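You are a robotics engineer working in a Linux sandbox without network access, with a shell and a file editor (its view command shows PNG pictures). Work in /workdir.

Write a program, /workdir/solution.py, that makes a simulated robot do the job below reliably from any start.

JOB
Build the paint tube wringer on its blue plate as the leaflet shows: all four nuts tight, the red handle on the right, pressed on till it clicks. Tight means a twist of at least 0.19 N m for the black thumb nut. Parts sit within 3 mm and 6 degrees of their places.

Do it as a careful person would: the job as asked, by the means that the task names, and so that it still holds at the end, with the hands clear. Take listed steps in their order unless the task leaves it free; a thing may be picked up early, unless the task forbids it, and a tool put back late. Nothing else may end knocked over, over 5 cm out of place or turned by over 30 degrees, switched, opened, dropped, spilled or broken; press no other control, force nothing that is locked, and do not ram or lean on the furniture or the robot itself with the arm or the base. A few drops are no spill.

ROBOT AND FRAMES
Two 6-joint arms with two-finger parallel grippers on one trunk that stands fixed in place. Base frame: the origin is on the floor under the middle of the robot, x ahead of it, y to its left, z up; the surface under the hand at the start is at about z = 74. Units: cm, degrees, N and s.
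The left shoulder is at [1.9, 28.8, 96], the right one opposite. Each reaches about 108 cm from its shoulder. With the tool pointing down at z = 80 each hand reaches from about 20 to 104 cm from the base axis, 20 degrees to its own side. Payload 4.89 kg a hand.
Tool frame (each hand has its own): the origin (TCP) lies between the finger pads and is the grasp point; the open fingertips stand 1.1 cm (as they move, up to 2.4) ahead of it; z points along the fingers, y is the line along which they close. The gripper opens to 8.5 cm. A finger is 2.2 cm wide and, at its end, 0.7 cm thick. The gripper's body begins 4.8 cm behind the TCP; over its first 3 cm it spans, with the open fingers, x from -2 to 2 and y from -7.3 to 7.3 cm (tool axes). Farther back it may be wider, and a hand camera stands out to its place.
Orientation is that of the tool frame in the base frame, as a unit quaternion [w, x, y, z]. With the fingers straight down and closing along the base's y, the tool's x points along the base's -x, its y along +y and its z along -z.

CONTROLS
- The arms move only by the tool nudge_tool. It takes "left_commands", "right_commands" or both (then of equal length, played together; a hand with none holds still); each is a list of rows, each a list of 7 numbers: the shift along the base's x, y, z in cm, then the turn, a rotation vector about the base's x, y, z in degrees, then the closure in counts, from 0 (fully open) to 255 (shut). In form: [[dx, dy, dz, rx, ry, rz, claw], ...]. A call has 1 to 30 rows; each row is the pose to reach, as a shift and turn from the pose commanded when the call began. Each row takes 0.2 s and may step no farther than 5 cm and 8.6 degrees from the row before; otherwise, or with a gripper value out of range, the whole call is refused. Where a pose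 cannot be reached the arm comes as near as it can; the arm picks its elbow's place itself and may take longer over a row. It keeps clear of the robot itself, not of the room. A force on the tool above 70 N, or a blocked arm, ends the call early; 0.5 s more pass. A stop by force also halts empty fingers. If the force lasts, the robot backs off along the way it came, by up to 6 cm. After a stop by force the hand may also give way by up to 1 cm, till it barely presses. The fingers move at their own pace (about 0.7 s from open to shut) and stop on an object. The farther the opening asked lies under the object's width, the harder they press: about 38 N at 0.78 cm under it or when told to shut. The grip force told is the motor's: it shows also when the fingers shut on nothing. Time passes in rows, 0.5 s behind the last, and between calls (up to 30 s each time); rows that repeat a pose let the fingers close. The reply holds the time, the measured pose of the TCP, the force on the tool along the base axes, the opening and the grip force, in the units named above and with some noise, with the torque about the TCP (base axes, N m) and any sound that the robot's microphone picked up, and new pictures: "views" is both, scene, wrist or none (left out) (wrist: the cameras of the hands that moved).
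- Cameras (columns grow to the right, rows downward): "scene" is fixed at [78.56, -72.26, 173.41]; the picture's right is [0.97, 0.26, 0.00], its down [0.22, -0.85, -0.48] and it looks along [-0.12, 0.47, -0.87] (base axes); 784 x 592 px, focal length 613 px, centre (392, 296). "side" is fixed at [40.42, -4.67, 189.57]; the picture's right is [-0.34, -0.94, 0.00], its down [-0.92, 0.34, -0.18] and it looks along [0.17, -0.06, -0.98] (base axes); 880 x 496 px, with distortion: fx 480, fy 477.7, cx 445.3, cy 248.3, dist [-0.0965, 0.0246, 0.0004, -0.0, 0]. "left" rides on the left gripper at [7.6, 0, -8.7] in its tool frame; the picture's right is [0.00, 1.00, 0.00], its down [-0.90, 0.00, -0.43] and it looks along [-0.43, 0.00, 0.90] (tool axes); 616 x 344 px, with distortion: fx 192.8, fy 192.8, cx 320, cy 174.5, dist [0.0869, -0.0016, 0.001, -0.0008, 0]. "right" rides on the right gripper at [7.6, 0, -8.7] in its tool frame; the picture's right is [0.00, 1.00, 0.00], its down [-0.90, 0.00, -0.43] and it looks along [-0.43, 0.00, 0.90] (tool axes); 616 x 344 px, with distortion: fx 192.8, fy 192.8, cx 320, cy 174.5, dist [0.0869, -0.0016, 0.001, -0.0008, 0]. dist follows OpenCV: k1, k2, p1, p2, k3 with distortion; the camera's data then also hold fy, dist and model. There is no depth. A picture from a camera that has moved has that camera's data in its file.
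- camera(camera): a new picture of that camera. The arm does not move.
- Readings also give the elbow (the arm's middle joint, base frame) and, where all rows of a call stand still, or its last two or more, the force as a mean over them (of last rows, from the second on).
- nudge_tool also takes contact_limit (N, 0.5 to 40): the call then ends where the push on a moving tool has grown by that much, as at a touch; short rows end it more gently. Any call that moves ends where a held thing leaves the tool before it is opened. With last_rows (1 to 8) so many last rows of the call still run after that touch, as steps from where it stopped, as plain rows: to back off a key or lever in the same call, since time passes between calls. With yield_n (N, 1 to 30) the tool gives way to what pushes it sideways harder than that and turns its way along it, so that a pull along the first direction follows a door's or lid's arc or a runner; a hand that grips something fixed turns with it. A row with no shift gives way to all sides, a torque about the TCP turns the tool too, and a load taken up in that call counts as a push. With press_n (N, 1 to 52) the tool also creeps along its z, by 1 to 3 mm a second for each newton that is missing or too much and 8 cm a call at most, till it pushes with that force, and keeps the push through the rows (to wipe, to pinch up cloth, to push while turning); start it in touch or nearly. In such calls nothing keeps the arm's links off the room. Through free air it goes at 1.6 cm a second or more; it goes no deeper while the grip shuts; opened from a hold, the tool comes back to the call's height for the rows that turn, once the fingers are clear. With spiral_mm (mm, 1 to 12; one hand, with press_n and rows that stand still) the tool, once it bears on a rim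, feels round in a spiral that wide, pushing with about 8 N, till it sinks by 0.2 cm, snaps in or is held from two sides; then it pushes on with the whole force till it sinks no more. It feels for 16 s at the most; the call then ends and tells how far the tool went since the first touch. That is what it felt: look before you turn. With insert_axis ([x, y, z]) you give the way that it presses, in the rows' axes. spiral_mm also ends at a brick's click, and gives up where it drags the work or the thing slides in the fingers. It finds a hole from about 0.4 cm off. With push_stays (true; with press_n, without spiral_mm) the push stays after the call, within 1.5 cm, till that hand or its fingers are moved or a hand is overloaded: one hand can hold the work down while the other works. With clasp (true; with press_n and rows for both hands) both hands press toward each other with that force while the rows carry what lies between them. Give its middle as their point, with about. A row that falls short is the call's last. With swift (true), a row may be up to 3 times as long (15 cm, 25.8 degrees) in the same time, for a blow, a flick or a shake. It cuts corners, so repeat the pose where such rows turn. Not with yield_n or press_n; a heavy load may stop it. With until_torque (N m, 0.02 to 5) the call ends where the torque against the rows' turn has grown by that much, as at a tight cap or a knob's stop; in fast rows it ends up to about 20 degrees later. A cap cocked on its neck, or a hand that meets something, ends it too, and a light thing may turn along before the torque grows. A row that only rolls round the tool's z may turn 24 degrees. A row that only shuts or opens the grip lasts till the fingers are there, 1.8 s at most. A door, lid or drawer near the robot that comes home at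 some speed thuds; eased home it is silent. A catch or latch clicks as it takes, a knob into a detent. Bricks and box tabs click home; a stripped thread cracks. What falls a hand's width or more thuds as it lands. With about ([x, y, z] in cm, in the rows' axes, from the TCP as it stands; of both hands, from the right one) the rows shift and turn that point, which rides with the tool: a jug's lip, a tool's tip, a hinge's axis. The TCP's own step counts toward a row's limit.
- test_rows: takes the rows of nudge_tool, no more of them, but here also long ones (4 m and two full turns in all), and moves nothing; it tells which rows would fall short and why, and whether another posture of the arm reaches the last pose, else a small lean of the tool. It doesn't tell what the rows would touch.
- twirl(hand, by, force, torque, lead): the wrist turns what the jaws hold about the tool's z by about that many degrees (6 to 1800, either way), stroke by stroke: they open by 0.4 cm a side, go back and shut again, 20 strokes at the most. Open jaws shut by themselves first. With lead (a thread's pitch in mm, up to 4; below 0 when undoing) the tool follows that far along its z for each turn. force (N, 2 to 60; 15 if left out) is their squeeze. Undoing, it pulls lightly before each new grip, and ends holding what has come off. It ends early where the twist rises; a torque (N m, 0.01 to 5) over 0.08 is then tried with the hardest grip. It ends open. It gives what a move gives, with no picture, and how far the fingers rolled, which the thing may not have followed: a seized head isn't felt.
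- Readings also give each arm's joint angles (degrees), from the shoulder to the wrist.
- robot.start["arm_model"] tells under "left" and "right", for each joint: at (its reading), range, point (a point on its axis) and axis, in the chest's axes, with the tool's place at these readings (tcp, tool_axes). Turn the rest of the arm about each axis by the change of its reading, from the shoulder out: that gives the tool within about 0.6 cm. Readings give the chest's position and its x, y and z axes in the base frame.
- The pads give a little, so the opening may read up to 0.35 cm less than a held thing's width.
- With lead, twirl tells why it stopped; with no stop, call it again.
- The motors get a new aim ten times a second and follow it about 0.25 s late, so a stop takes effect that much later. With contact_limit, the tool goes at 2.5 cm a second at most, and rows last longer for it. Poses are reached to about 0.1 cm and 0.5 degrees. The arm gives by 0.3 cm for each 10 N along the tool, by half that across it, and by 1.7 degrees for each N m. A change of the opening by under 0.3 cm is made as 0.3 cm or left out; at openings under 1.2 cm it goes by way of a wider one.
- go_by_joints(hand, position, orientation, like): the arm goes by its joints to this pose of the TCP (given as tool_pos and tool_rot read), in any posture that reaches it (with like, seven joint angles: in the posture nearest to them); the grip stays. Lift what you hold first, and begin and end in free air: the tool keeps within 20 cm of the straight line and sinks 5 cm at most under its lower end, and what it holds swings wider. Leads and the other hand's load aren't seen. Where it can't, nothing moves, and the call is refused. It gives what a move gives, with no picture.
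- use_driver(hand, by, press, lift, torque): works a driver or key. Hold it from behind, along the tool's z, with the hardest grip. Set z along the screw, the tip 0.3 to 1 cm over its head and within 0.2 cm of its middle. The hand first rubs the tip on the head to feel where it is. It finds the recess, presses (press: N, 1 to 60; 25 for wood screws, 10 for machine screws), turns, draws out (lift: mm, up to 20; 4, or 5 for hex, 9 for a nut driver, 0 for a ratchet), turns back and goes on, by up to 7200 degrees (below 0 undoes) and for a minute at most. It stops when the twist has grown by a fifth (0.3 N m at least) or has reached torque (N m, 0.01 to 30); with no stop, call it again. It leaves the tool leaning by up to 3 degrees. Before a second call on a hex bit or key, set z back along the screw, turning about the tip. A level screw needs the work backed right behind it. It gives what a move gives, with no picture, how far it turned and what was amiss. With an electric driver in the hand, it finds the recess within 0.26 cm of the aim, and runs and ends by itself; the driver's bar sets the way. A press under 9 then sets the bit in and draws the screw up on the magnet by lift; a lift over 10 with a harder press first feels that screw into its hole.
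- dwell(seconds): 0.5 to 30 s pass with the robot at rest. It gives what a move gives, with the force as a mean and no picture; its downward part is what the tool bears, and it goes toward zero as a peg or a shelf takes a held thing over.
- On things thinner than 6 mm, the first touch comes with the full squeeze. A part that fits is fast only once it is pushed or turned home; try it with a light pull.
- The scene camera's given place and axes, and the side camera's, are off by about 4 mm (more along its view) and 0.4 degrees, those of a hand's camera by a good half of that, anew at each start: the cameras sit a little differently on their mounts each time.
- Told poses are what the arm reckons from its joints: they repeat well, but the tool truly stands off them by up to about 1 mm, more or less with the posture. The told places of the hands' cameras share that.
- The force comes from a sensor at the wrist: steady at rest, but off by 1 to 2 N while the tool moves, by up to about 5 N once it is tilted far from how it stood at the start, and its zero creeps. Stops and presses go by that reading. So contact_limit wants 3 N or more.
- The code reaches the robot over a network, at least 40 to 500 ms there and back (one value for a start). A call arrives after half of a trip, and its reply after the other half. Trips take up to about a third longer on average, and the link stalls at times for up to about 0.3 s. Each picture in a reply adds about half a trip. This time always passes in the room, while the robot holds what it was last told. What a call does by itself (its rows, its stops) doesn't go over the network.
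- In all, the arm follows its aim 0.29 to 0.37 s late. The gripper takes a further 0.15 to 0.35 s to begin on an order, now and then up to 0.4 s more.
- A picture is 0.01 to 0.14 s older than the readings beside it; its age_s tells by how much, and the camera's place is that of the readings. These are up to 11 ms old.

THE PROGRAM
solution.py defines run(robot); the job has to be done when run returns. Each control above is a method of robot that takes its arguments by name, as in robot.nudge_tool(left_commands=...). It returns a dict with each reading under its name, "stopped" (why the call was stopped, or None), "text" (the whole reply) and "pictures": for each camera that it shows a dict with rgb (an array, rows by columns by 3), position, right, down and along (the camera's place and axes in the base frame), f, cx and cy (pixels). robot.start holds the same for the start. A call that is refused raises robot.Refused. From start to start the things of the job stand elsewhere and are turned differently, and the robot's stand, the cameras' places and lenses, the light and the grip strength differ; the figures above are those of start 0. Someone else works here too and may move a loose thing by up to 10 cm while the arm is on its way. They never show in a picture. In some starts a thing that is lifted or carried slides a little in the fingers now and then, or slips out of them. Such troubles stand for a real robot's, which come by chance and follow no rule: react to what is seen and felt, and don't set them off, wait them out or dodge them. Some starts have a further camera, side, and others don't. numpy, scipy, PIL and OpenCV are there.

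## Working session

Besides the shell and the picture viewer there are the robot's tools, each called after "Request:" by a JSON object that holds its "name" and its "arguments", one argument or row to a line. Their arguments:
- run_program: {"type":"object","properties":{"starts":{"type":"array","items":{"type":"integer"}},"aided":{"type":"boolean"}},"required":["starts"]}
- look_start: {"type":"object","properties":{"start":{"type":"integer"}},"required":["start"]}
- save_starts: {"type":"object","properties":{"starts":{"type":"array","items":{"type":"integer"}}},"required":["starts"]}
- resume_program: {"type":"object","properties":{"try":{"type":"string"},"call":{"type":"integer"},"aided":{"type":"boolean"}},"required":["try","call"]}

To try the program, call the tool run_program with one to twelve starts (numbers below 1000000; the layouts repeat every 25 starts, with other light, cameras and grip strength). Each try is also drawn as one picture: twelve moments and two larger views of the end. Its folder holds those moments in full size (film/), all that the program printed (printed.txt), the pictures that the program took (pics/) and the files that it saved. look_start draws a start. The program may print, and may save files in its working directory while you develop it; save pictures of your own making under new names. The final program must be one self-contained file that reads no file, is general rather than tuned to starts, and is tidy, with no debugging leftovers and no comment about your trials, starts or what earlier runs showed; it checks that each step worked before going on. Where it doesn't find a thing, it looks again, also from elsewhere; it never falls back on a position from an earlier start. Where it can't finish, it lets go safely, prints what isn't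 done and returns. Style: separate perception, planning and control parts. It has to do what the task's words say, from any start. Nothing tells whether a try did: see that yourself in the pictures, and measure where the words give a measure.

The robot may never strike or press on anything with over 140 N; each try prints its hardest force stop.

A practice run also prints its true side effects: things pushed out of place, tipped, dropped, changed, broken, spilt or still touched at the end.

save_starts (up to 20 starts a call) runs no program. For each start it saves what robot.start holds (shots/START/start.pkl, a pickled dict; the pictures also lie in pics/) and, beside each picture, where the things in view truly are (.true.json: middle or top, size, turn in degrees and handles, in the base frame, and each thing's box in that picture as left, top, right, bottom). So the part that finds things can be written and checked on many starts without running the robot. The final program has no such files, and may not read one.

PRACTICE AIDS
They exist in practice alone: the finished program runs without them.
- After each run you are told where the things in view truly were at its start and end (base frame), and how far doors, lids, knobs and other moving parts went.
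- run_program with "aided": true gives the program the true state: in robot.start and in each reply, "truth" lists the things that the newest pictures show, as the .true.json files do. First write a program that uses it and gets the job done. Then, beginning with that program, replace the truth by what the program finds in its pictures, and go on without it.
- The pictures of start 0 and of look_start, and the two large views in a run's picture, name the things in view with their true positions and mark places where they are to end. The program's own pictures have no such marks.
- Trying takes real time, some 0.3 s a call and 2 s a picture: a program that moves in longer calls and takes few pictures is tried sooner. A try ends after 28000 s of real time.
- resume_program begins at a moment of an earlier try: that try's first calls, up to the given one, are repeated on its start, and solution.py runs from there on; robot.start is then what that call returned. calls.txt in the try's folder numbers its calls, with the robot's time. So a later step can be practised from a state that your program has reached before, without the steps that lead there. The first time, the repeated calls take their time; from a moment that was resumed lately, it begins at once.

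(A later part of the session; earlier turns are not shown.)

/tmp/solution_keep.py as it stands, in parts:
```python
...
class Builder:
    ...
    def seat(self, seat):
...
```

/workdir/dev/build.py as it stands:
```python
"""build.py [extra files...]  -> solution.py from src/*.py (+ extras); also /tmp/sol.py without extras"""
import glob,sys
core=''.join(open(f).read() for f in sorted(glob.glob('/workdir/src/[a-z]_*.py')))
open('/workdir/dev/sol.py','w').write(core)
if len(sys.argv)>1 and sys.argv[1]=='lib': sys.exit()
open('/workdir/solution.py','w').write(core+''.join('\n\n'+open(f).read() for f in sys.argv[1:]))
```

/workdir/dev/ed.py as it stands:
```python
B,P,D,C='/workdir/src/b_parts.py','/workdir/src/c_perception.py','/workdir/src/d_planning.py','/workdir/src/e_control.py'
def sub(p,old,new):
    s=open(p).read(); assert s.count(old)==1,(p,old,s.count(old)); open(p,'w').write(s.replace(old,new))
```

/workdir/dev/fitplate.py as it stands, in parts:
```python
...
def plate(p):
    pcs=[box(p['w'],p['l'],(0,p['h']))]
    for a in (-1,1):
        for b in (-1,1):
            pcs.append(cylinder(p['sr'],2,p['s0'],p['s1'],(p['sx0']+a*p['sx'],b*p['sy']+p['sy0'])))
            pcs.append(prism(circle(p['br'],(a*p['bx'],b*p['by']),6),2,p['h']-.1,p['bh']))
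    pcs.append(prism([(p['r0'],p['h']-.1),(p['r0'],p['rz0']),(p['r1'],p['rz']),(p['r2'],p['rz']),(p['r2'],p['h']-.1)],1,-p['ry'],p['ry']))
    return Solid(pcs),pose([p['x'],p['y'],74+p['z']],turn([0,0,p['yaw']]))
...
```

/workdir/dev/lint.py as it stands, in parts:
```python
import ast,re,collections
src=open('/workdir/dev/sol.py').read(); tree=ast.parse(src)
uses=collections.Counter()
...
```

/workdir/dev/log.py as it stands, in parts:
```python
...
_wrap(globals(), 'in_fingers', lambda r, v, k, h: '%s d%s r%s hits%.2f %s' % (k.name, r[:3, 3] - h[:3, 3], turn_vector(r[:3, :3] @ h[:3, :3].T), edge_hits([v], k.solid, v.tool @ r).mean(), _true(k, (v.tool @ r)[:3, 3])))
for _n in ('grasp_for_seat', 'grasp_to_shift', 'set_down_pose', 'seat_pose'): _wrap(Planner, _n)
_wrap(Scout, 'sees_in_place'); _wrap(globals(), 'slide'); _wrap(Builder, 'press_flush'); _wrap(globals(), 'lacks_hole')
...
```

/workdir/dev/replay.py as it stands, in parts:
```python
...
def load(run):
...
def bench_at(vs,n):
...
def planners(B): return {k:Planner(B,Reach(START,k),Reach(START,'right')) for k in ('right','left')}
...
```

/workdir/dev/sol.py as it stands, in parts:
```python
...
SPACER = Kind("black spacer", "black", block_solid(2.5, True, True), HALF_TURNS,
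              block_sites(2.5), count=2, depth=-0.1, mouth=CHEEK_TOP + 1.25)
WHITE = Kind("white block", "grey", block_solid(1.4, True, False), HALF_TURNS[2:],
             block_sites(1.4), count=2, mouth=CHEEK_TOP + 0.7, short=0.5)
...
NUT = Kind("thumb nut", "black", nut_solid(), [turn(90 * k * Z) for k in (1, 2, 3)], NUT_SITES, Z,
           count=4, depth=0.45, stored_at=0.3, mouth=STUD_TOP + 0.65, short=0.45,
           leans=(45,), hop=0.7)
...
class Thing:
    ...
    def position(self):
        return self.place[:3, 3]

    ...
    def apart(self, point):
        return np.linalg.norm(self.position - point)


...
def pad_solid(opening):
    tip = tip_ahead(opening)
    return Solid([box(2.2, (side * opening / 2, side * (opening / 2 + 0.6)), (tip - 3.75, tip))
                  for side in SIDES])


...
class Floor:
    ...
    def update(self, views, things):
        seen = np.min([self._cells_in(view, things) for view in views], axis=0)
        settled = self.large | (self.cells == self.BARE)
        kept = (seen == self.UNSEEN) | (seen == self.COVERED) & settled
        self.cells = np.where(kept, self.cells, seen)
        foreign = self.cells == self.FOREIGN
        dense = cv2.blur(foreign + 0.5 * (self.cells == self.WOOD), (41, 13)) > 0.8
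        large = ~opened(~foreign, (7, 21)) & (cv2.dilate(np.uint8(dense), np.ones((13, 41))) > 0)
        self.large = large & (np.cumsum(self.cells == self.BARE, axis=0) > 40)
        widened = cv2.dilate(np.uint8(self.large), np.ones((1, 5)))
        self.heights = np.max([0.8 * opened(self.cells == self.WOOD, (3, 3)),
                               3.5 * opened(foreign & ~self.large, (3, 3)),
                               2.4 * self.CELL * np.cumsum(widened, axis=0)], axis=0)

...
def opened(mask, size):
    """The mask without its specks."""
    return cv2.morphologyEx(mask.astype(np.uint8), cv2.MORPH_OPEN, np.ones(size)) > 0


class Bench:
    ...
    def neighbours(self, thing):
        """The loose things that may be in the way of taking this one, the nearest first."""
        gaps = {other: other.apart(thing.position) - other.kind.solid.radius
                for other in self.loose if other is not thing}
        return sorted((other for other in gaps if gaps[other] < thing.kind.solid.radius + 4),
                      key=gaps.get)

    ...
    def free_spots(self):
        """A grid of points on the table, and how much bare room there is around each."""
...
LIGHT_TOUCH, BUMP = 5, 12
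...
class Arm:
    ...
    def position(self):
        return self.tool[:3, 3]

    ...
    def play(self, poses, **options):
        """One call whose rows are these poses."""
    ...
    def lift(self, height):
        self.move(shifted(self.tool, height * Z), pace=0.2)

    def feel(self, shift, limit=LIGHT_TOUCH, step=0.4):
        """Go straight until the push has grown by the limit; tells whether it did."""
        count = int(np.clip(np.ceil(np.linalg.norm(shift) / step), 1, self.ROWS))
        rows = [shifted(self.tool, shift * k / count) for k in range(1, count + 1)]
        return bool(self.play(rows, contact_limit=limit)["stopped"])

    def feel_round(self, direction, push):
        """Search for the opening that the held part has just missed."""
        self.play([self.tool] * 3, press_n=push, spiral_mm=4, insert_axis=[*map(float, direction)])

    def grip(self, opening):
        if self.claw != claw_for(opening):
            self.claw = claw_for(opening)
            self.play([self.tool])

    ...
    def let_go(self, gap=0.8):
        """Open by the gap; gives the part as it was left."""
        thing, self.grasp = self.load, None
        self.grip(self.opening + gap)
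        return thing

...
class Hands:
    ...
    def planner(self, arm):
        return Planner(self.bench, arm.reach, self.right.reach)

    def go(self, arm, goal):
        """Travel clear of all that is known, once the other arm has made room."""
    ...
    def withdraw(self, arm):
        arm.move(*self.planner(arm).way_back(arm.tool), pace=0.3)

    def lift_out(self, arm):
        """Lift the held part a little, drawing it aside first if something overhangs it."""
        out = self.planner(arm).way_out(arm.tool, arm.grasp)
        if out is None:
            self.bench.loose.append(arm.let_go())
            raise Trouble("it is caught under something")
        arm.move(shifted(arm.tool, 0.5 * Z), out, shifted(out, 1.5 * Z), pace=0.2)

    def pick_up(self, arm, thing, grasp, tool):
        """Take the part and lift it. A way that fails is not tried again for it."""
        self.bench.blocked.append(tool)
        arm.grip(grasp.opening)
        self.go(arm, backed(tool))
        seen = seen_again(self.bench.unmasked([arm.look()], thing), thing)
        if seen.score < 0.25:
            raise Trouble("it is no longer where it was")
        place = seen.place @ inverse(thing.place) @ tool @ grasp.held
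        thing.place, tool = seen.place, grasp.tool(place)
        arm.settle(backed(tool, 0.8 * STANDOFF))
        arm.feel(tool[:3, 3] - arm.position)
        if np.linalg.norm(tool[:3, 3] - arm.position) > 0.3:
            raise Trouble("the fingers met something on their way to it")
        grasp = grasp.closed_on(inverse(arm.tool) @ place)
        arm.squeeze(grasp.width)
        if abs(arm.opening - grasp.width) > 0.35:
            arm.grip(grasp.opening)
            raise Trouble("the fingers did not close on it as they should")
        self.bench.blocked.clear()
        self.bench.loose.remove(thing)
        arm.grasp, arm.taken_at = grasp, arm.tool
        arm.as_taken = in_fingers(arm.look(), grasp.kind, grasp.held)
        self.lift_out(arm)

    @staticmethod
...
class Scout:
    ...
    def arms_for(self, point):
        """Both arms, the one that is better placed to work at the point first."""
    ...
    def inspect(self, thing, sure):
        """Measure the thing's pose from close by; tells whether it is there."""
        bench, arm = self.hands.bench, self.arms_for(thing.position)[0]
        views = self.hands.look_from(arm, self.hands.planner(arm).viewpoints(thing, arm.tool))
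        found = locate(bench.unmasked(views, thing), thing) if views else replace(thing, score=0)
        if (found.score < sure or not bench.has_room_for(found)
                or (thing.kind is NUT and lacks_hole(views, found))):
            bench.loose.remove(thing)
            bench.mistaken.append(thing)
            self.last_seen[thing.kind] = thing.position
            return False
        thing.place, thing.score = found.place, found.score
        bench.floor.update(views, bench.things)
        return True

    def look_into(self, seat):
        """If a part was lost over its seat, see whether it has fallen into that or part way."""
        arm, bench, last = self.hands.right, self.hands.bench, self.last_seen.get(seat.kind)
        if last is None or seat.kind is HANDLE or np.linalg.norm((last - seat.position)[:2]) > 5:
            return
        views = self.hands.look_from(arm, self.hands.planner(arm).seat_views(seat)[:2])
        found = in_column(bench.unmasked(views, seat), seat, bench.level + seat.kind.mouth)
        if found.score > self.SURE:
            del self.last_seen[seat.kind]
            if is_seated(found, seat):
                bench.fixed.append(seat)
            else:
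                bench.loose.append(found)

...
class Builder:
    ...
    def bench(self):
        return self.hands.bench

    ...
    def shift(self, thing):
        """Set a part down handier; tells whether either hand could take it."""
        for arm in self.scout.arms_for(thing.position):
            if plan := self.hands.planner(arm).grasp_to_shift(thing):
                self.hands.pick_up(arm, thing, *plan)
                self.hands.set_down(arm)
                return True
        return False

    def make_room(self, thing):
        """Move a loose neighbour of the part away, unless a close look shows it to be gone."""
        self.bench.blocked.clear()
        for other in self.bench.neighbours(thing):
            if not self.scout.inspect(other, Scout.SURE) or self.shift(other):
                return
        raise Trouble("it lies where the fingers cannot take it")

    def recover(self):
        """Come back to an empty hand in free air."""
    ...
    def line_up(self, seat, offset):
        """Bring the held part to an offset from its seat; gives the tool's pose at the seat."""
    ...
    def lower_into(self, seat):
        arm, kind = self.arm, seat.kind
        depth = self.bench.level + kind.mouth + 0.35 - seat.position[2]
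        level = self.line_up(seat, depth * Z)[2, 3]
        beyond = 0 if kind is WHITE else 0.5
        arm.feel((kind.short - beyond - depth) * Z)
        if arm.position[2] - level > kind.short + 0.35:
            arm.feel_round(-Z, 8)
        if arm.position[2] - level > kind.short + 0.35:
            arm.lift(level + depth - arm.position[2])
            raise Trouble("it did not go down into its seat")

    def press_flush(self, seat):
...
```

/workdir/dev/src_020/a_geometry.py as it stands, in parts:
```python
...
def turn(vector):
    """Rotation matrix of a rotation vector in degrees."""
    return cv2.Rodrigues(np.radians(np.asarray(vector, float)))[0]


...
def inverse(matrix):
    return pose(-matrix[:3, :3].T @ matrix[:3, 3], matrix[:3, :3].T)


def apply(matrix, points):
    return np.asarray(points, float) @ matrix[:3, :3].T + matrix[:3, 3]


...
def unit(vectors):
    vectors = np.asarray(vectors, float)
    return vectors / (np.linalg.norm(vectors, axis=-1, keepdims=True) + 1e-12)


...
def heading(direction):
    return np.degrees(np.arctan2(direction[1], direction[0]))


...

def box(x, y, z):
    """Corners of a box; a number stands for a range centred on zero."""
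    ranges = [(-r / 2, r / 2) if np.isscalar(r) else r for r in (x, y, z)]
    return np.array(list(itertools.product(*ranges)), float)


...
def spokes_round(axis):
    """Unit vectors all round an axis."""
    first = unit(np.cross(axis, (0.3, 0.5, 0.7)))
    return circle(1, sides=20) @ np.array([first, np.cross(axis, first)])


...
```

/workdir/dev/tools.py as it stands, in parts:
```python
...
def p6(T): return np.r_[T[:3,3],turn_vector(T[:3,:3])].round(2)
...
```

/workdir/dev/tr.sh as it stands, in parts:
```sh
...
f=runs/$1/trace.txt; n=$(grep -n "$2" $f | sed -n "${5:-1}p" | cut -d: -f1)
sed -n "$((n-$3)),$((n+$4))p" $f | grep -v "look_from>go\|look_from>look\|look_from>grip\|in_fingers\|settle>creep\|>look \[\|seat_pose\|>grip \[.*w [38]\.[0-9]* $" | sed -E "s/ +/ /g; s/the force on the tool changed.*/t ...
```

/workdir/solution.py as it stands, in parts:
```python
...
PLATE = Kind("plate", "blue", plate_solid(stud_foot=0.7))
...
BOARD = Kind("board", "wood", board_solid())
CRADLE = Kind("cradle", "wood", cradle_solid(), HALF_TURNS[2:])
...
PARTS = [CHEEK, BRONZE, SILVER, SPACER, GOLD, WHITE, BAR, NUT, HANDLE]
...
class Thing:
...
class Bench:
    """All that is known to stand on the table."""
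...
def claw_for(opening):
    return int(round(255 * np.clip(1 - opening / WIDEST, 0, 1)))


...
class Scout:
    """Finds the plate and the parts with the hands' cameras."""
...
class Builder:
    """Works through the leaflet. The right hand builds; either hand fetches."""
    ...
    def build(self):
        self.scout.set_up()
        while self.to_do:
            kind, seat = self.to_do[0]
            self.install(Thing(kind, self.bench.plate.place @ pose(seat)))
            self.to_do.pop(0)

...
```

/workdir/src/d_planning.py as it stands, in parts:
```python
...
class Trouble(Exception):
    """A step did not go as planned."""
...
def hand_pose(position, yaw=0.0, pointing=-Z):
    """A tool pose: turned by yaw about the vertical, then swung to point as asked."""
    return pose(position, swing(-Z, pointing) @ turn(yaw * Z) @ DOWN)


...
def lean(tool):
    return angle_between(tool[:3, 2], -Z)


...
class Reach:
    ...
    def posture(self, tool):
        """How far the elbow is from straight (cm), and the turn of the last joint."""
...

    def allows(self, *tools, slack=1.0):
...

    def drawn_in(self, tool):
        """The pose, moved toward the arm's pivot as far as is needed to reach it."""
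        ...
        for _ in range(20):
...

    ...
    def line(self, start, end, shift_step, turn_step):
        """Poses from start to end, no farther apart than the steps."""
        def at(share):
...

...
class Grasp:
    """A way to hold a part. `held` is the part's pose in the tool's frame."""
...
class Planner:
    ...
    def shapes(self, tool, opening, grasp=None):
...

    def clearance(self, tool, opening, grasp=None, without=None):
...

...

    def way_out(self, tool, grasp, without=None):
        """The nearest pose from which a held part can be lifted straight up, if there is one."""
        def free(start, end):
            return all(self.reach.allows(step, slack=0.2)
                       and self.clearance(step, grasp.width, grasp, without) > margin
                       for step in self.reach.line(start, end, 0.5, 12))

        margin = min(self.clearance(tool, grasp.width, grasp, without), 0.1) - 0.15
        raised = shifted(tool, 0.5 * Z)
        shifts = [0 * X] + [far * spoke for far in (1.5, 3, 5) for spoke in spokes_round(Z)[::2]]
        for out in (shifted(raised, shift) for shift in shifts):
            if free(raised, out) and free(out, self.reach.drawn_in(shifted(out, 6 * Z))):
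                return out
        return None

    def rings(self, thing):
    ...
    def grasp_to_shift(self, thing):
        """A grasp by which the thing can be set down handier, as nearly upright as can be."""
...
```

View /tmp/n1.png

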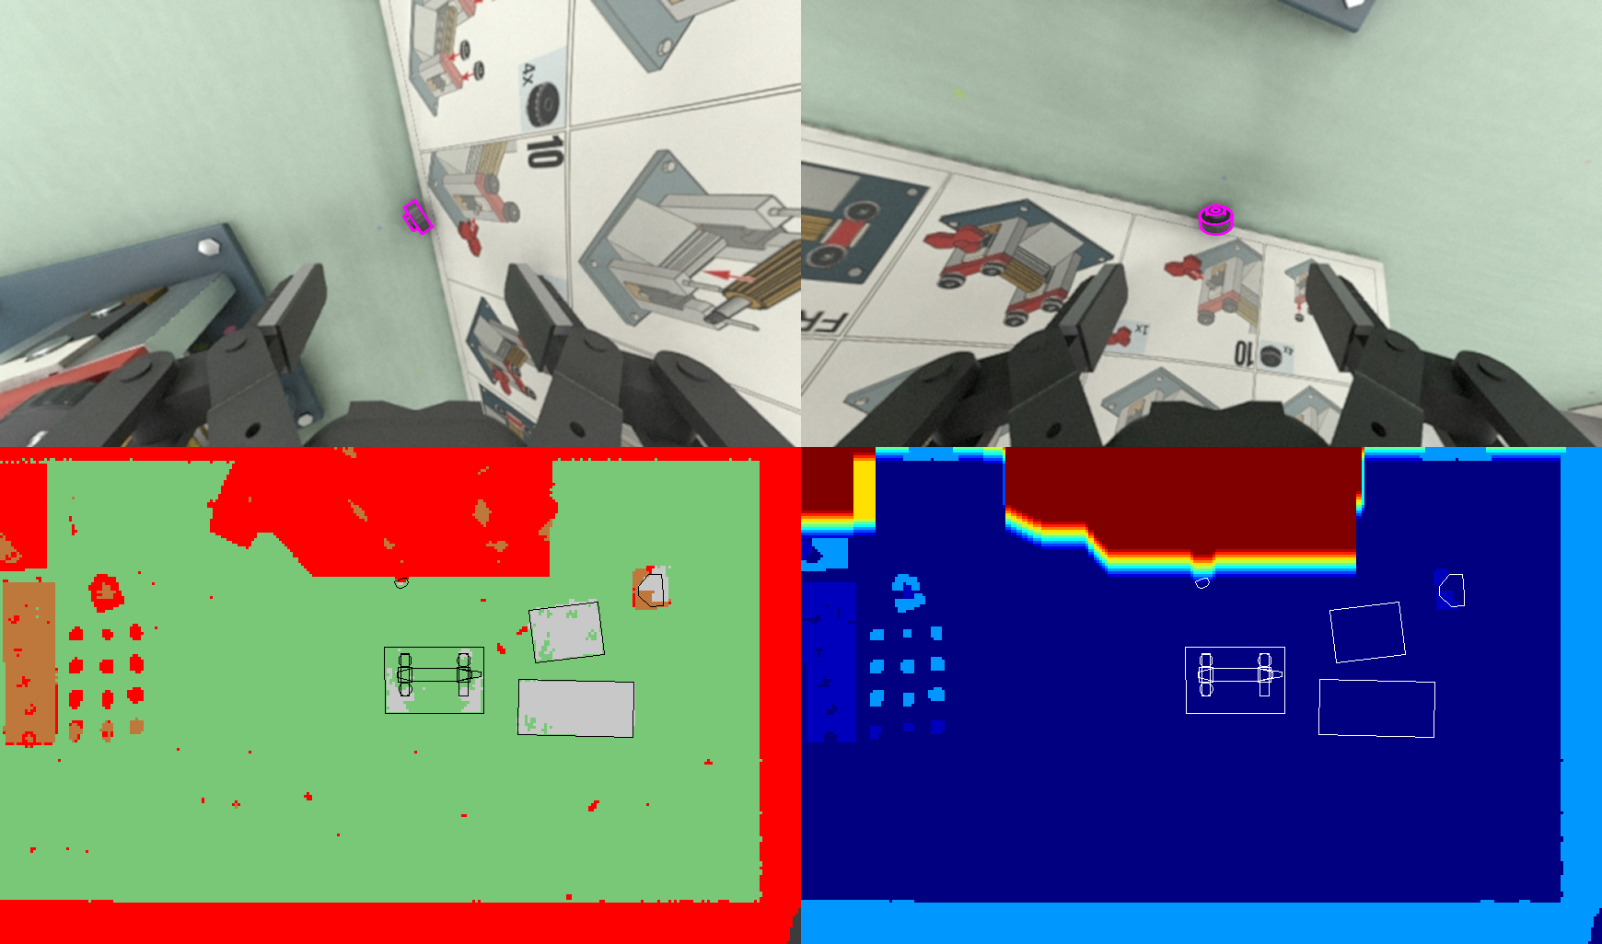

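```bash
cd /workdir && export OMP_NUM_THREADS=1 && cp -r src dev/src_021 && cat > /tmp/e4.py <<'E'
import sys; sys.path.insert(0,'/workdir/dev')
from ed import *
sub(D,'''    def way_out(self, tool, grasp, without=None):
        """The nearest pose from which a held part can be lifted straight up, if there is one."""
        def free(start, end):
            return all(self.reach.allows(step, slack=0.2)
                       and self.clearance(step, grasp.width, grasp, without) > margin
                       for step in self.reach.line(start, end, 0.5, 12))

        margin = min(self.clearance(tool, grasp.width, grasp, without), 0.1) - 0.15
        raised = shifted(tool, 0.5 * Z)
        shifts = [0 * X] + [far * spoke for far in (1.5, 3, 5) for spoke in spokes_round(Z)[::2]]
        for out in (shifted(raised, shift) for shift in shifts):
            if free(raised, out) and free(out, self.reach.drawn_in(shifted(out, 6 * Z))):
                return out
        return None
''','''    def can_carry(self, grasp, tool, ends, without):
        """Whether a part can go from the tool's pose through these, no tighter than it lies."""
        margin = min(self.clearance(tool, grasp.width, grasp, without), 0.1) - 0.15
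        starts = [shifted(tool, 0.5 * Z), *ends]
        return all(self.reach.allows(step, slack=0.2)
                   and self.clearance(step, grasp.width, grasp, without) > margin
                   for leg in zip(starts, ends) for step in self.reach.line(*leg, 0.5, 12))

    def way_out(self, tool, grasp, without=None):
        """The nearest pose from which a held part can be lifted straight up, if there is one."""
        shifts = [0 * X] + [far * spoke for far in (1.5, 3, 5) for spoke in spokes_round(Z)[::2]]
        for out in (shifted(tool, shift + 0.5 * Z) for shift in shifts):
            if self.can_carry(grasp, tool, [out, self.reach.drawn_in(shifted(out, 6 * Z))], without):
                return out
        return None

    def ways_to_touch(self, thing):
        """Tool poses at which the tips of the shut fingers rest on the thing's top."""
        top = outermost(np.vstack(thing.pieces), Z)
        outward = heading(top - self.reach.pivot)
        for slant, yaw in itertools.product((0, 15, 30, 45), (0, 90, -90, 45, -45)):
            tool = hand_pose((0, 0, 0), outward + yaw, turn(outward * Z) @ turn(-slant * Y) @ -Z)
            tool = shifted(tool, top - outermost(apply(tool, pad_solid(0).corners), -Z))
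            steps = [shifted(tool, up * Z) for up in (0, 1.5, 3)]
            if self.reach.allows(*steps) and all(
                    self.clearance(step, 0, without=thing) > 0.3 for step in steps):
                yield tool

    def way_to_drag(self, thing):
        """A pose from which the fingertips can draw the thing into the open, and the shift."""
        spots, room = self.bench.free_spots()
        shifts = (spots[room > thing.kind.solid.radius + 3] - thing.position) * (1, 1, 0)
        inward = unit(self.builders_reach.pivot - thing.position)
        shifts = sorted(shifts, key=lambda shift: np.linalg.norm(shift) - 0.5 * shift @ inward)
        for shift, tool in itertools.product(shifts[:40], self.ways_to_touch(thing)):
            touch = Grasp(thing.kind, inverse(tool) @ thing.place, 0, False, 0)
            if self.can_carry(touch, tool, [shifted(tool, shift + 0.5 * Z)], thing):
                return tool, shift
        return None
''')
sub('/workdir/src/a_geometry.py','''def box(x, y, z):
''','''def outermost(points, direction):
    """The middle of those points that lie farthest in a direction."""
    return points[points @ direction > (points @ direction).max() - 0.1].mean(0)


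def box(x, y, z):
''')
sub(C,'''        self.bench.loose.append(arm.let_go())
        self.withdraw(arm)

''','''        self.bench.loose.append(arm.let_go())
        self.withdraw(arm)

    def drag(self, arm, tool, shift):
        """Press lightly on a part's top with shut fingers, and draw it along."""
        arm.grip(0)
        self.go(arm, shifted(tool, 3 * Z))
        if arm.feel(-3.6 * Z, 4, step=0.2):
            arm.play([shifted(arm.tool, -0.15 * Z)] * 2)
            arm.feel(shift, BUMP)
        arm.lift(3)

''')
sub(C,'''        """Move a loose neighbour of the part away, unless a close look shows it to be gone."""
''','''        """Clear away a neighbour of a part that can't be taken, or else drag the part out."""
''')
sub(C,'''                return
        raise Trouble("it lies where the fingers cannot take it")
''','''                return
        for arm in self.scout.arms_for(thing.position):
            if plan := self.hands.planner(arm).way_to_drag(thing):
                self.hands.drag(arm, *plan)
                return self.scout.lose(thing, thing.position + plan[1] / 2)
        raise Trouble("it lies where the fingers cannot take it")
''')
sub(C,'''            bench.loose.remove(thing)
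            bench.mistaken.append(thing)
            self.last_seen[thing.kind] = thing.position
            return False
''','''            bench.mistaken.append(thing)
            self.lose(thing, thing.position)
            return False
''')
sub(C,'''    def look_into(self, seat):
''','''    def lose(self, thing, point):
        """Strike a loose part off; it will be looked for around the point first."""
        self.hands.bench.loose.remove(thing)
        self.last_seen[thing.kind] = point

    def look_into(self, seat):
''')
sub(C,'''        arm, kind = self.arm, seat.kind
        depth = self.bench.level + kind.mouth + 0.35 - seat.position[2]
        level = self.line_up(seat, depth * Z)[2, 3]
        beyond = 0 if kind is WHITE else 0.5
        arm.feel((kind.short - beyond - depth) * Z)
        if arm.position[2] - level > kind.short + 0.35:
            arm.feel_round(-Z, 8)
        if arm.position[2] - level > kind.short + 0.35:
            arm.lift(level + depth - arm.position[2])
            raise Trouble("it did not go down into its seat")
''','''        """Lower the held part by touch: lightly, then feeling round, then more firmly."""
        arm, kind = self.arm, seat.kind
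        depth = self.bench.level + kind.mouth + 0.35 - seat.position[2]
        level = self.line_up(seat, depth * Z)[2, 3]
        beyond = 0 if kind is WHITE else 0.5

        def to_go():
            return arm.position[2] - level - kind.short

        arm.feel(-(to_go() + beyond) * Z)
        if to_go() > 0.35:
            arm.feel_round(-Z, 8)
        if to_go() > 0.35:
            arm.feel(-(to_go() + beyond) * Z, BUMP, step=0.2)
        if to_go() > 0.35:
            arm.lift(depth - kind.short - to_go())
            raise Trouble("it did not go down into its seat")
''')
E
python /tmp/e4.py && python dev/build.py lib && python dev/lint.py && cat > /tmp/n2.py <<'E'
import sys; sys.path.insert(0,'/workdir/dev')
from replay import *
for run,kind in (('021_start128',NUT),('020_start104',SPACER),('018_start82',NUT)):
    vs=load(run); B=bench_at(vs,vs[-1].n)
    th=min([t for t in B.loose if t.kind is kind],key=lambda t:t.apart(B.plate.position)); print(run,p6(th.place),B.plate.position,[t.kind.name for t in B.neighbours(th)])
    for side,P in planners(B).items():
        t=time.time(); r=P.way_to_drag(th); print(side,len(list(P.ways_to_touch(th))),r and (p6(r[0]),lean(r[0]),r[1]),time.time()-t)
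E
timeout 500 python -u /tmp/n2.py; for r in 021_start128 020_start104 018_start82; do grep -m1 -B8 "cannot take it" runs/$r/trace.txt | grep "^#" | tail -1 | cut -c1-80; head -3 runs/$r/calls.txt | cut -c1-100; done
```

```text
unused: ['run']
undefined: {'slack'}
1469 101 if self.can_carry(grasp, tool, [out, self.reach.drawn_in(shifted(out, 6 * Z))], without):
2265 lines
021_start128 [100.03 -12.97  75.16 -66.16  59.61 -45.66] [ 82.496 -18.89   73.974] []
right 0 None 0.7701795101165771
left 0 None 0.020511627197265625
020_start104 [ 87.02 -18.91  76.28  -5.44  89.88   5.44] [ 82.443 -18.892  74.003] []
right 16 (array([  87.02,  -18.91,   80.06,   24.91, -178.27,   -0.  ]), np.float64(0.00011459665254114654), array([ 7.984, -0.093, -0.   ])) 2.145573616027832
left 1 None 0.831202507019043
#842 2626s r find>inspect>look_from>look [ 98.45 -13.46  83.03] yaw17 ln15 F [ 0
1 2.0 s nudge_tool
2 3.1 s nudge_tool
3 4.8 s nudge_tool
#423 1137s r find>inspect>look_from>look [ 87.07 -18.92  84.31] yaw-44 ln0 F [0.
1 1.9 s nudge_tool
2 3.0 s nudge_tool
3 5.0 s nudge_tool
#910 2605s r find>inspect>look_from>look [ 77.12 -21.85  88.38] yaw-44 ln0 F [0.
1 2.5 s nudge_tool
2 3.5 s nudge_tool
3 5.4 s nudge_toolTraceback (most recent call last):
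  File "/tmp/n2.py", line 5, in <module>
    th=min([t for t in B.loose if t.kind is kind],key=lambda t:t.apart(B.plate.position)); print(run,p6(th.place),B.plate.position,[t.kind.name for t in B.neighbours(th)])
ValueError: min() iterable argument is empty
```

```bash
cd /workdir && export OMP_NUM_THREADS=1 && cat > /tmp/n3.py <<'E'
import sys; sys.path.insert(0,'/workdir/dev')
from replay import *
vs=load('021_start128'); B=bench_at(vs,vs[-1].n)
thing=[t for t in B.loose if t.kind is NUT][0]
F=B.floor
xs=np.arange(98,104,.5)
print(xs)
for y in np.arange(-17,-8,1.): 
    p=np.c_[xs,np.full(len(xs),y)]; print(y,F.at(F.cells,p),F.at(F.heights,p).round(1))
P=planners(B)['right']
top = outermost(np.vstack(thing.pieces), Z); print(top)
outward = heading(top - P.reach.pivot)
for slant, yaw in itertools.product((0, 15, 30, 45), (0, 90, -90, 45, -45)):
    tool = hand_pose((0, 0, 0), outward + yaw, turn(outward * Z) @ turn(-slant * Y) @ -Z)
    tool = shifted(tool, top - outermost(apply(tool, pad_solid(0).corners), -Z))
    print(slant,yaw,np.round(P.reach.posture(tool),1),np.round(P.reach.posture(shifted(tool,3*Z)),1),[round(B.clearance([s],thing),2) for s in P.shapes(tool,0)])
E
timeout 500 python -u /tmp/n3.py
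```

```text
[ 98.   98.5  99.   99.5 100.  100.5 101.  101.5 102.  102.5 103.  103.5]
-17.0 [0 0 0 0 0 0 0 2 2 2 2 2] [0.  0.  0.  0.  0.  0.  0.  1.2 2.4 3.6 4.8 6. ]
-16.0 [0 0 0 0 0 0 0 2 2 2 2 2] [0.  0.  0.  0.  0.  0.  0.  1.2 2.4 3.6 4.8 6. ]
-15.0 [0 0 0 0 0 0 0 2 2 2 2 2] [0.  0.  0.  0.  0.  0.  1.2 2.4 3.6 4.8 6.  7.2]
-14.0 [0 0 0 0 0 0 2 2 2 2 2 2] [0.  0.  0.  0.  0.  1.2 2.4 3.6 4.8 6.  7.2 8.4]
-13.0 [0 0 0 0 3 2 2 2 2 2 2 2] [0.  0.  0.  0.  0.  1.2 2.4 3.6 4.8 6.  7.2 8.4]
-12.0 [0 0 0 0 0 0 2 2 2 2 2 2] [0.  0.  0.  0.  0.  1.2 2.4 3.6 4.8 6.  7.2 8.4]
-11.0 [0 0 0 0 0 0 0 2 2 2 2 2] [0.  0.  0.  0.  0.  0.  1.2 2.4 3.6 4.8 6.  7.2]
-10.0 [0 0 0 0 0 0 0 2 2 2 2 2] [0.  0.  0.  0.  0.  0.  0.  1.2 2.4 3.6 4.8 6. ]
-9.0 [0 0 0 0 0 0 0 2 2 2 2 2] [0.  0.  0.  0.  0.  0.  0.  1.2 2.4 3.6 4.8 6. ]
[100.249 -12.94   76.318]
0 0 [-6.3  7.8] [-6.6  7.8] [np.float64(-1.11), np.float64(-1.52), 2.0]
0 90 [-6.3 97.8] [-6.6 97.8] [np.float64(-6.49), np.float64(1.88), 2.0]
0 -90 [ -6.3 -82.2] [ -6.6 -82.2] [np.float64(-6.49), np.float64(1.88), 2.0]
0 45 [-6.3 52.8] [-6.6 52.8] [np.float64(-4.28), np.float64(1.88), 2.0]
0 -45 [ -6.3 -37.2] [ -6.6 -37.2] [np.float64(-1.11), np.float64(-1.52), 2.0]
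15 0 [-0.6  8. ] [-0.8  8. ] [np.float64(-2.94), np.float64(1.42), 2.0]
15 90 [-0.1 98.1] [-0.3 98.1] [np.float64(-1.97), 2.0, 2.0]
15 -90 [ -0.1 -81.9] [ -0.3 -81.9] [np.float64(-1.97), 2.0, 2.0]
15 45 [-0.7 52.8] [-0.9 52.8] [np.float64(-2.87), 2.0, 2.0]
15 -45 [ -0.7 -36.8] [ -0.9 -36.8] [np.float64(-3.06), 2.0, 2.0]
30 0 [5.1 7.8] [5.1 7.8] [np.float64(-2.41), np.float64(0.4), 2.0]
30 90 [ 5.6 97.8] [ 5.6 97.8] [np.float64(-0.63), 2.0, 2.0]
30 -90 [  5.6 -82.2] [  5.6 -82.2] [np.float64(-0.63), 2.0, 2.0]
30 45 [ 5.  52.5] [ 5.  52.5] [np.float64(-1.36), 2.0, 2.0]
30 -45 [  5. -37.] [  5. -37.] [np.float64(-2.39), np.float64(0.87), 2.0]
45 0 [9.  6.8] [9.2 6.8] [np.float64(-0.95), np.float64(-0.33), 2.0]
45 90 [ 9.3 96.8] [ 9.5 96.8] [np.float64(-0.19), np.float64(1.2), np.float64(1.85)]
45 -90 [  9.3 -83.2] [  9.5 -83.2] [np.float64(-0.19), np.float64(1.2), np.float64(1.85)]
45 45 [ 8.9 51.6] [ 9.1 51.6] [np.float64(-0.04), np.float64(0.18), 2.0]
45 -45 [  8.9 -38. ] [  9.1 -38. ] [np.float64(-1.08), np.float64(-1.45), 2.0]
```

```bash
cd /workdir && export OMP_NUM_THREADS=1 && cat > /tmp/e5.py <<'E'
import sys; sys.path.insert(0,'/workdir/dev')
from ed import *
sub(P,'''        self.large = large & (np.cumsum(self.cells == self.BARE, axis=0) > 40)
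''','''        self.large = opened(large, (1, 11)) & (np.cumsum(self.cells == self.BARE, axis=0) > 40)
''')
sub(D,'''            if self.can_carry(grasp, tool, [out, self.reach.drawn_in(shifted(out, 6 * Z))], without):
''','''            above = self.reach.drawn_in(shifted(out, 6 * Z))
            if self.can_carry(grasp, tool, [out, above], without):
''')
E
python /tmp/e5.py && python dev/build.py lib && sed -i 's/^F=B.floor$/F=B.floor; F.update(vs[-2:],B.things)/' /tmp/n3.py && cat >> /tmp/n3.py <<'E'
t=time.time(); r=P.way_to_drag(thing); print(r and (p6(r[0]),lean(r[0]),r[1]),time.time()-t)
t=time.time(); r=P.grasp_to_shift(thing); print(r and (p6(r[1]),lean(r[1]),p6(r[0].held),r[0].width),time.time()-t)
E
timeout 500 python -u /tmp/n3.py | sed 's/np.float64//g'
```

```text
[ 98.   98.5  99.   99.5 100.  100.5 101.  101.5 102.  102.5 103.  103.5]
-17.0 [0 0 0 0 0 0 0 2 2 2 2 2] [0.  0.  0.  0.  0.  0.  0.  1.2 2.4 3.6 4.8 6. ]
-16.0 [0 0 0 0 0 0 0 2 2 2 2 2] [0.  0.  0.  0.  0.  0.  0.  1.2 2.4 3.6 4.8 6. ]
-15.0 [0 0 0 0 0 0 0 2 2 2 2 2] [0.  0.  0.  0.  0.  0.  0.  1.2 2.4 3.6 4.8 6. ]
-14.0 [0 0 0 0 0 0 2 2 2 2 2 2] [0.  0.  0.  0.  0.  0.  0.  1.2 2.4 3.6 4.8 6. ]
-13.0 [0 0 0 0 3 2 2 2 2 2 2 2] [0.  0.  0.  0.  0.  0.  0.  1.2 2.4 3.6 4.8 6. ]
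-12.0 [0 0 0 0 0 0 0 2 2 2 2 2] [0.  0.  0.  0.  0.  0.  0.  1.2 2.4 3.6 4.8 6. ]
-11.0 [0 0 0 0 0 0 0 2 2 2 2 2] [0.  0.  0.  0.  0.  0.  0.  1.2 2.4 3.6 4.8 6. ]
-10.0 [0 0 0 0 0 0 0 2 2 2 2 2] [0.  0.  0.  0.  0.  0.  0.  1.2 2.4 3.6 4.8 6. ]
-9.0 [0 0 0 0 0 0 0 2 2 2 2 2] [0.  0.  0.  0.  0.  0.  0.  1.2 2.4 3.6 4.8 6. ]
[100.249 -12.94   76.318]
0 0 [-6.3  7.8] [-6.6  7.8] [(1.29), (0.88), 2.0]
0 90 [-6.3 97.8] [-6.6 97.8] [(-4.09), 2.0, 2.0]
0 -90 [ -6.3 -82.2] [ -6.6 -82.2] [(-4.09), 2.0, 2.0]
0 45 [-6.3 52.8] [-6.6 52.8] [(-3.08), 2.0, 2.0]
0 -45 [ -6.3 -37.2] [ -6.6 -37.2] [(1.29), (0.88), 2.0]
15 0 [-0.6  8. ] [-0.8  8. ] [(-0.54), (1.42), 2.0]
15 90 [-0.1 98.1] [-0.3 98.1] [(0.43), 2.0, 2.0]
15 -90 [ -0.1 -81.9] [ -0.3 -81.9] [(0.43), 2.0, 2.0]
15 45 [-0.7 52.8] [-0.9 52.8] [(-0.47), 2.0, 2.0]
15 -45 [ -0.7 -36.8] [ -0.9 -36.8] [(-0.66), 2.0, 2.0]
30 0 [5.1 7.8] [5.1 7.8] [(-0.01), (0.4), 2.0]
30 90 [ 5.6 97.8] [ 5.6 97.8] [(1.24), 2.0, 2.0]
30 -90 [  5.6 -82.2] [  5.6 -82.2] [(1.24), 2.0, 2.0]
30 45 [ 5.  52.5] [ 5.  52.5] [(1.04), 2.0, 2.0]
30 -45 [  5. -37.] [  5. -37.] [(0.01), (0.87), 2.0]
45 0 [9.  6.8] [9.2 6.8] [(1.46), (-0.33), 2.0]
45 90 [ 9.3 96.8] [ 9.5 96.8] [(0.91), (1.2), (1.85)]
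45 -90 [  9.3 -83.2] [  9.5 -83.2] [(0.91), (1.2), (1.85)]
45 45 [ 8.9 51.6] [ 9.1 51.6] [(0.7), (0.18), 2.0]
45 -45 [  8.9 -38. ] [  9.1 -38. ] [(1.32), (-1.45), 2.0]
(array([  99.61,  -13.14,   78.68, -123.92,   91.47,  -24.51]), (30.000000000336964), array([-5.029, -4.028, -0.   ])) 0.12631797790527344
(array([ 98.84, -13.39,  76.97, -27.18, 158.91,   4.57]), (18.99337914519721), array([ -0.61,   0.  ,   2.12,   0.  , -75.  ,   0.  ]), 2.4) 8.32743525505066
```

```bash
cd /workdir && cat dev/x_torque.py | head -30; wc -l runs/021_start128/calls.txt runs/020_start104/calls.txt; grep -c "^#" runs/021_start128/trace.txt runs/020_start104/trace.txt; sed -n 842p runs/021_start128/calls.txt; sed -n 423p runs/020_start104/calls.txt
```

```text
def run(robot):
    np.set_printoptions(precision=3, suppress=True, linewidth=200)
    arm = Arm(robot, 'right')
    def nuts(r): return [(t['centre'], t['yaw']) for t in r.get('truth', []) if 'thumb' in t['name']]
    for (x, y), sign in (((76.1, -3.7), -1), ((76.1, -14.3), 1), ((70.9, -3.7), -1), ((70.9, -14.3), 1)):
        top = hand_pose((x, y, 92), 0)
        arm.move(top); arm.grip(3.8)
        arm.settle(hand_pose((x, y, 74 + 8.75 + tip_ahead(2.4) - 0.2), 0))
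        r0 = arm.play([arm.tool] * 6, views='wrist'); t0 = r0['right_ft_torque'][2]; a0 = arm.reach.yaw(arm.tool)
        yaw0 = min(nuts(r0), key=lambda n: np.hypot(n[0][0] - x, n[0][1] - y))[1]
        arm.grip(0)
        out = []
        for k in range(14):
            r = robot.nudge_tool(right_commands=[[0, 0, 0, 0, 0, 2.0 * sign * (k > 0), 255]] * 2, views='wrist'); arm.read(r)
            yaw = min(nuts(r), key=lambda n: np.hypot(n[0][0] - x, n[0][1] - y))[1]
            out.append('%.0f/%.0f:%.2f' % (arm.reach.yaw(arm.tool) - a0, wrapped(yaw - yaw0), r['right_ft_torque'][2] - t0))
            if abs(r['right_ft_torque'][2] - t0) > 0.6: break
        print((x, y), 'tool/nut:torque', ' '.join(out), arm.heard)
        arm.grip(3.8); arm.move(top)
 1152 runs/021_start128/calls.txt
  533 runs/020_start104/calls.txt
 1685 total
runs/021_start128/trace.txt:1152
runs/020_start104/trace.txt:533
842 2625.9 s nudge_tool
423 1136.7 s nudge_tool
```

```bash
cd /workdir && export OMP_NUM_THREADS=1 && cat > dev/mkresume.py <<'E'
"""mkresume.py run n [drag] -> builds solution.py that resumes with the logged state of that run at call n"""
import sys,base64,zlib,subprocess; sys.path.insert(0,'/workdir/dev')
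from replay import *
run_,n=sys.argv[1],int(sys.argv[2])
vs=load(run_); v=[v for v in vs if v.n<=n][-1]
S=dict(mounts={u.side:u.mount.tolist() for u in vs},fixed=[(k,p.tolist(),float(s)) for k,p,s in v.bench[0]],loose=[(k,p.tolist(),float(s)) for k,p,s in v.bench[1]],floor=[a.astype(float).tolist() for a in v.bench[2]],side=v.side)
blob=base64.b64encode(zlib.compress(json.dumps(S).encode())).decode()
open('/tmp/resume_extra.py','w').write('''
import base64, zlib, json
_ST = json.loads(zlib.decompress(base64.b64decode(%r)))
def _set_up(self):
    K = {k.name: k for k in PARTS + [BOARD, PLATE, CRADLE]}; h = self.hands
    a, b = [[Thing(K[k], np.array(p), s) for k, p, s in _ST[key]] for key in ('fixed', 'loose')]
    h.bench = B = Bench(a[0]); B.fixed, B.loose = a, b
    c, l, hh = map(np.array, _ST['floor']); B.floor.cells, B.floor.large, B.floor.heights = c.astype(np.uint8), l > 0, hh
    for arm in (h.left, h.right): arm.mount = np.array(_ST['mounts'][arm.side]); arm.claw = claw_for(arm.opening)
    h.working = getattr(h, _ST['side'])
Scout.set_up = _set_up
_bi = Builder.__init__
def _bi2(self, robot):
    _bi(self, robot); del self.to_do[:sum(k not in ('plate', 'board', 'cradle') for k, _, _ in _ST['fixed'])]
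    del self.to_do[%d:]
Builder.__init__ = _bi2
''' % (blob, int(sys.argv[4]) if len(sys.argv)>4 else 99) + ('''
_sh = Builder.shift; _first = [1]
def _sh2(self, thing): return False if _first and _first.pop() else _sh(self, thing)
Builder.shift = _sh2
''' if len(sys.argv)>3 and sys.argv[3]=='drag' else ''))
subprocess.run(['python','/workdir/dev/build.py','/workdir/dev/log.py','/tmp/resume_extra.py'])
E
sed -i "s/for _n in ('grasp_for_seat', 'grasp_to_shift',/for _n in ('way_to_drag', 'grasp_for_seat', 'grasp_to_shift',/" dev/log.py; python dev/mkresume.py 021_start128 842 drag 1 && ls -la solution.py
```

```text
-rw-r--r-- 1 agent agent 121294 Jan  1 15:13 solution.py
```

Request:
{"name": "resume_program", "arguments": {
  "try": "021_start128",
  "call": 842,
  "aided": true
}}

```text
start 128: the program ran to its end; ended at 2976 s after 79 calls; force stops 0; side effects: none; picture: runs/022_start128/film.png
truly, at the start (base frame, cm): wringer cheek middle [95.2, -22.9, 77.1], turned -120.0 degrees; bronze bearing block middle [94.8, -12.2, 74.7], turned -81.0 degrees; black spacer block middle [67.4, -6.2, 75.2], turned -126.0 degrees; white bearing block middle [89.1, 14.9, 74.7], turned -69.0 degrees; red bridge bar middle [77.6, -36.6, 76.1], turned -91.0 degrees; wringer cheek middle [79.8, 4.5, 77.1], turned -28.0 degrees; bronze bearing block middle [87.0, -4.5, 74.7], turned -28.0 degrees; black spacer block middle [67.9, -14.9, 75.2], turned 122.0 degrees; white bearing block middle [99.3, 11.6, 74.7], turned 69.0 degrees; red bridge bar middle [77.5, -41.4, 76.1], turned -91.0 degrees; silver roller middle [88.4, -43.4, 76.7], turned 163.0 degrees; gold roller middle [94.1, -43.4, 76.7], turned 143.0 degrees; black thumb nut middle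 [68.9, -40.0, 74.6], turned 42.0 degrees; black thumb nut middle [81.8, -47.7, 75.4], turned -37.0 degrees; black thumb nut middle [76.7, -55.7, 75.1], turned 48.0 degrees; black thumb nut middle [81.6, -53.8, 75.4], turned -110.0 degrees
truly, at the end (base frame, cm): wringer cheek middle [83.6, -24.3, 77.9], turned -90.0 degrees; bronze bearing block middle [83.5, -24.3, 76.3], turned -90.0 degrees; black spacer block middle [83.6, -24.3, 78.3], turned -90.0 degrees; white bearing block middle [83.6, -13.7, 80.3], turned -90.0 degrees; red bridge bar middle [83.5, -13.7, 81.6], turned -90.0 degrees; wringer cheek middle [83.5, -13.7, 77.9], turned 90.0 degrees; bronze bearing block middle [83.5, -13.7, 76.3], turned -90.0 degrees; black spacer block middle [83.5, -13.7, 78.3], turned -90.0 degrees; white bearing block middle [83.6, -24.3, 80.3], turned -90.0 degrees; red bridge bar middle [83.4, -24.3, 81.6], turned -90.0 degrees; silver roller middle [83.5, -18.9, 77.1], turned 0.0 degrees; gold roller middle [83.6, -19.8, 79.6], turned -90.0 degrees; black thumb nut middle [86.1, -13.7, 82.7], turned 32.0 degrees; black thumb nut middle [86.1, -24.3, 82.7], turned -45.0 degrees; black thumb nut middle [80.9, -24.3, 82.7], turned -139.0 degrees; black thumb nut middle [80.9, -13.7, 82.7], turned -126.0 degrees
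The wringer is built.
calls 79 time 2975.4 cpu 23
```

```bash
cd /workdir && grep -v "look_from>\|in_fingers\|settle" runs/022_start128/trace.txt | sed -E 's/ +/ /g; s/the force on the tool changed.*/touch/; s/ cpu.*//' | cut -c1-160 | head -24; export OMP_NUM_THREADS=1; python dev/mkresume.py 020_start104 423 - 1
```

```text
 = locate thumb nut [100.41 -12.82 75.13 33.69 -85.22 -5.4 ] tilt92 sc0.70 ev53 TRUE-[-0.41 -0.28 -0.03] tilt 90
 = lacks_hole False
 = grasp_for_seat None
 = way_to_drag [[ 99.94 -12.95 78.87 -22.45 148.54 6.02], array([-5.41, -2.18, -0. ])]
#8 2648s r fetch>make_room>drag>grip [ 98.38 -13.43 82.91] yaw18 ln15 F [ 0.8 -0.9 1.2] w 0.0 
#9 2650s r fetch>make_room>drag>go>move [ 99.97 -12.98 84.92] yaw17 ln30 F [ 1.1 -2. 1. ] w 0.0 
#10 2652s r fetch>make_room>drag>go>creep>move [ 99.91 -12.93 81.82] yaw17 ln30 F [ 1.5 -1.8 2.4] w 0.0 
#11 2656s r fetch>make_room>drag>feel [ 99.92 -12.95 78.87] yaw17 ln30 F [ 1.3 -1.2 2.5] w 0.0 ['stopped in row 18 (right hand): touch
#12 2658s r fetch>make_room>drag [ 99.92 -12.94 78.87] yaw17 ln30 F [ 0.8 -1.3 5.1] w 0.0 
#13 2661s r fetch>make_room>drag>feel [ 94.56 -15.16 78.68] yaw17 ln30 F [ 1.9 -1.8 1.9] w 0.0 
#14 2663s r fetch>make_room>drag>lift>move [ 94.56 -15.14 81.71] yaw17 ln30 F [ 1.5 -1.6 1.5] w 0.0 
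#15 2664s r recover>withdraw>move [ 94.56 -15.13 81.71] yaw17 ln30 F [ 1.6 -1.8 1.6] w 0.0 
 = search 
 thumb nut [ 98.16 -13.57 74.75 0. 0. 29.1 ] tilt0 sc0.82 ev132 TRUE-[ 0.04 -0.13 -0.15] tilt 0
 = locate thumb nut [ 98.18 -13.58 74.71 -0. 0. 12.41] tilt0 sc0.84 ev84 TRUE-[ 0.02 -0.12 -0.11] tilt 0
 = lacks_hole np.False_
 = grasp_for_seat None
 = set_down_pose [ 82.56 -3.25 76.71 -42.81 159.78 5.64]
 = grasp_to_shift [Grasp([ 0.05 0. 2.14 178.46 0. -23.49] w2.4 o3.6 seat0), [ 97.74 -13.83 76.8 -42.81 159.78 5.64]]
#29 2712s r fetch>shift>pick_up>grip [ 96.18 -14.16 82.5 ] yaw18 ln15 F [ 0.6 -1.3 1.7] w 3.63 
#30 2713s r fetch>shift>pick_up>go>move [ 96.85 -14.28 82.5 ] yaw30 ln15 F [ 0.6 -1.8 0.9] w 3.63 
#31 2715s r fetch>shift>pick_up>go>creep>move [ 96.84 -14.45 80.67] yaw30 ln15 F [ 1.2 -1.4 1.8] w 3.63 
#32 2716s r fetch>shift>pick_up>look [ 96.84 -14.44 80.69] yaw30 ln15 F [ 1.2 -1. 1.8] w 3.63 
 = seen_again thumb nut [ 98.17 -13.61 74.71 -0. 0. 12.4 ] tilt0 sc0.77 ev0 TRUE-[ 0.03 -0.09 -0.11] tilt 0
```

Request:
{"name": "resume_program", "arguments": {
  "try": "020_start104",
  "call": 423,
  "aided": true
}}

```text
start 104: the program ran to its end; ended at 1759 s after 170 calls; force stops 0; side effects: none; picture: runs/023_start104/film.png
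truly, at the start (base frame, cm): wringer cheek middle [94.8, -7.0, 77.1], turned -173.0 degrees; bronze bearing block middle [74.0, 9.8, 74.7], turned 76.0 degrees; black spacer block middle [69.5, -19.6, 75.2], turned 169.0 degrees; white bearing block middle [95.9, 7.2, 74.7], turned -39.0 degrees; red bridge bar middle [64.5, -28.9, 76.1], turned -82.0 degrees; wringer cheek middle [85.6, 2.2, 77.1], turned 122.0 degrees; bronze bearing block middle [75.8, 2.5, 74.7], turned -13.0 degrees; black spacer block middle [82.7, 18.2, 75.2], turned -6.0 degrees; white bearing block middle [68.7, -6.1, 74.7], turned 118.0 degrees; red bridge bar middle [65.1, -33.6, 76.1], turned -82.0 degrees; silver roller middle [89.8, -38.3, 76.7], turned -176.0 degrees; gold roller middle [95.1, -36.3, 76.7], turned 164.0 degrees; black thumb nut middle [63.1, -47.5, 75.4], turned -96.0 degrees; black thumb nut middle [68.9, -36.8, 75.4], turned 27.0 degrees; black thumb nut middle [62.7, -52.3, 74.6], turned -108.0 degrees; black thumb nut middle [77.2, -43.0, 74.6], turned -173.0 degrees
truly, at the end (base frame, cm): wringer cheek middle [83.5, -13.6, 77.9], turned -90.0 degrees; bronze bearing block middle [83.5, -24.3, 76.3], turned 92.0 degrees; black spacer block middle [83.6, -13.7, 78.3], turned -90.0 degrees; white bearing block middle [95.9, 7.2, 74.7], turned -39.0 degrees; red bridge bar middle [64.5, -28.9, 76.1], turned -82.0 degrees; wringer cheek middle [83.5, -24.3, 77.9], turned 91.0 degrees; bronze bearing block middle [83.5, -13.6, 76.3], turned -90.0 degrees; black spacer block middle [82.7, 18.2, 75.2], turned -6.0 degrees; white bearing block middle [68.7, -6.1, 74.7], turned 118.0 degrees; red bridge bar middle [65.1, -33.6, 76.1], turned -82.0 degrees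; silver roller middle [83.6, -19.0, 77.1], turned -144.0 degrees; gold roller middle [95.1, -36.3, 76.7], turned -171.0 degrees; black thumb nut middle [63.1, -47.5, 75.4], turned -96.0 degrees; black thumb nut middle [68.9, -36.8, 75.4], turned 27.0 degrees; black thumb nut middle [62.7, -52.3, 74.6], turned -108.0 degrees; black thumb nut middle [77.2, -43.0, 74.6], turned -173.0 degrees
The wringer is built.
calls 170 time 1759.2 cpu 191
```

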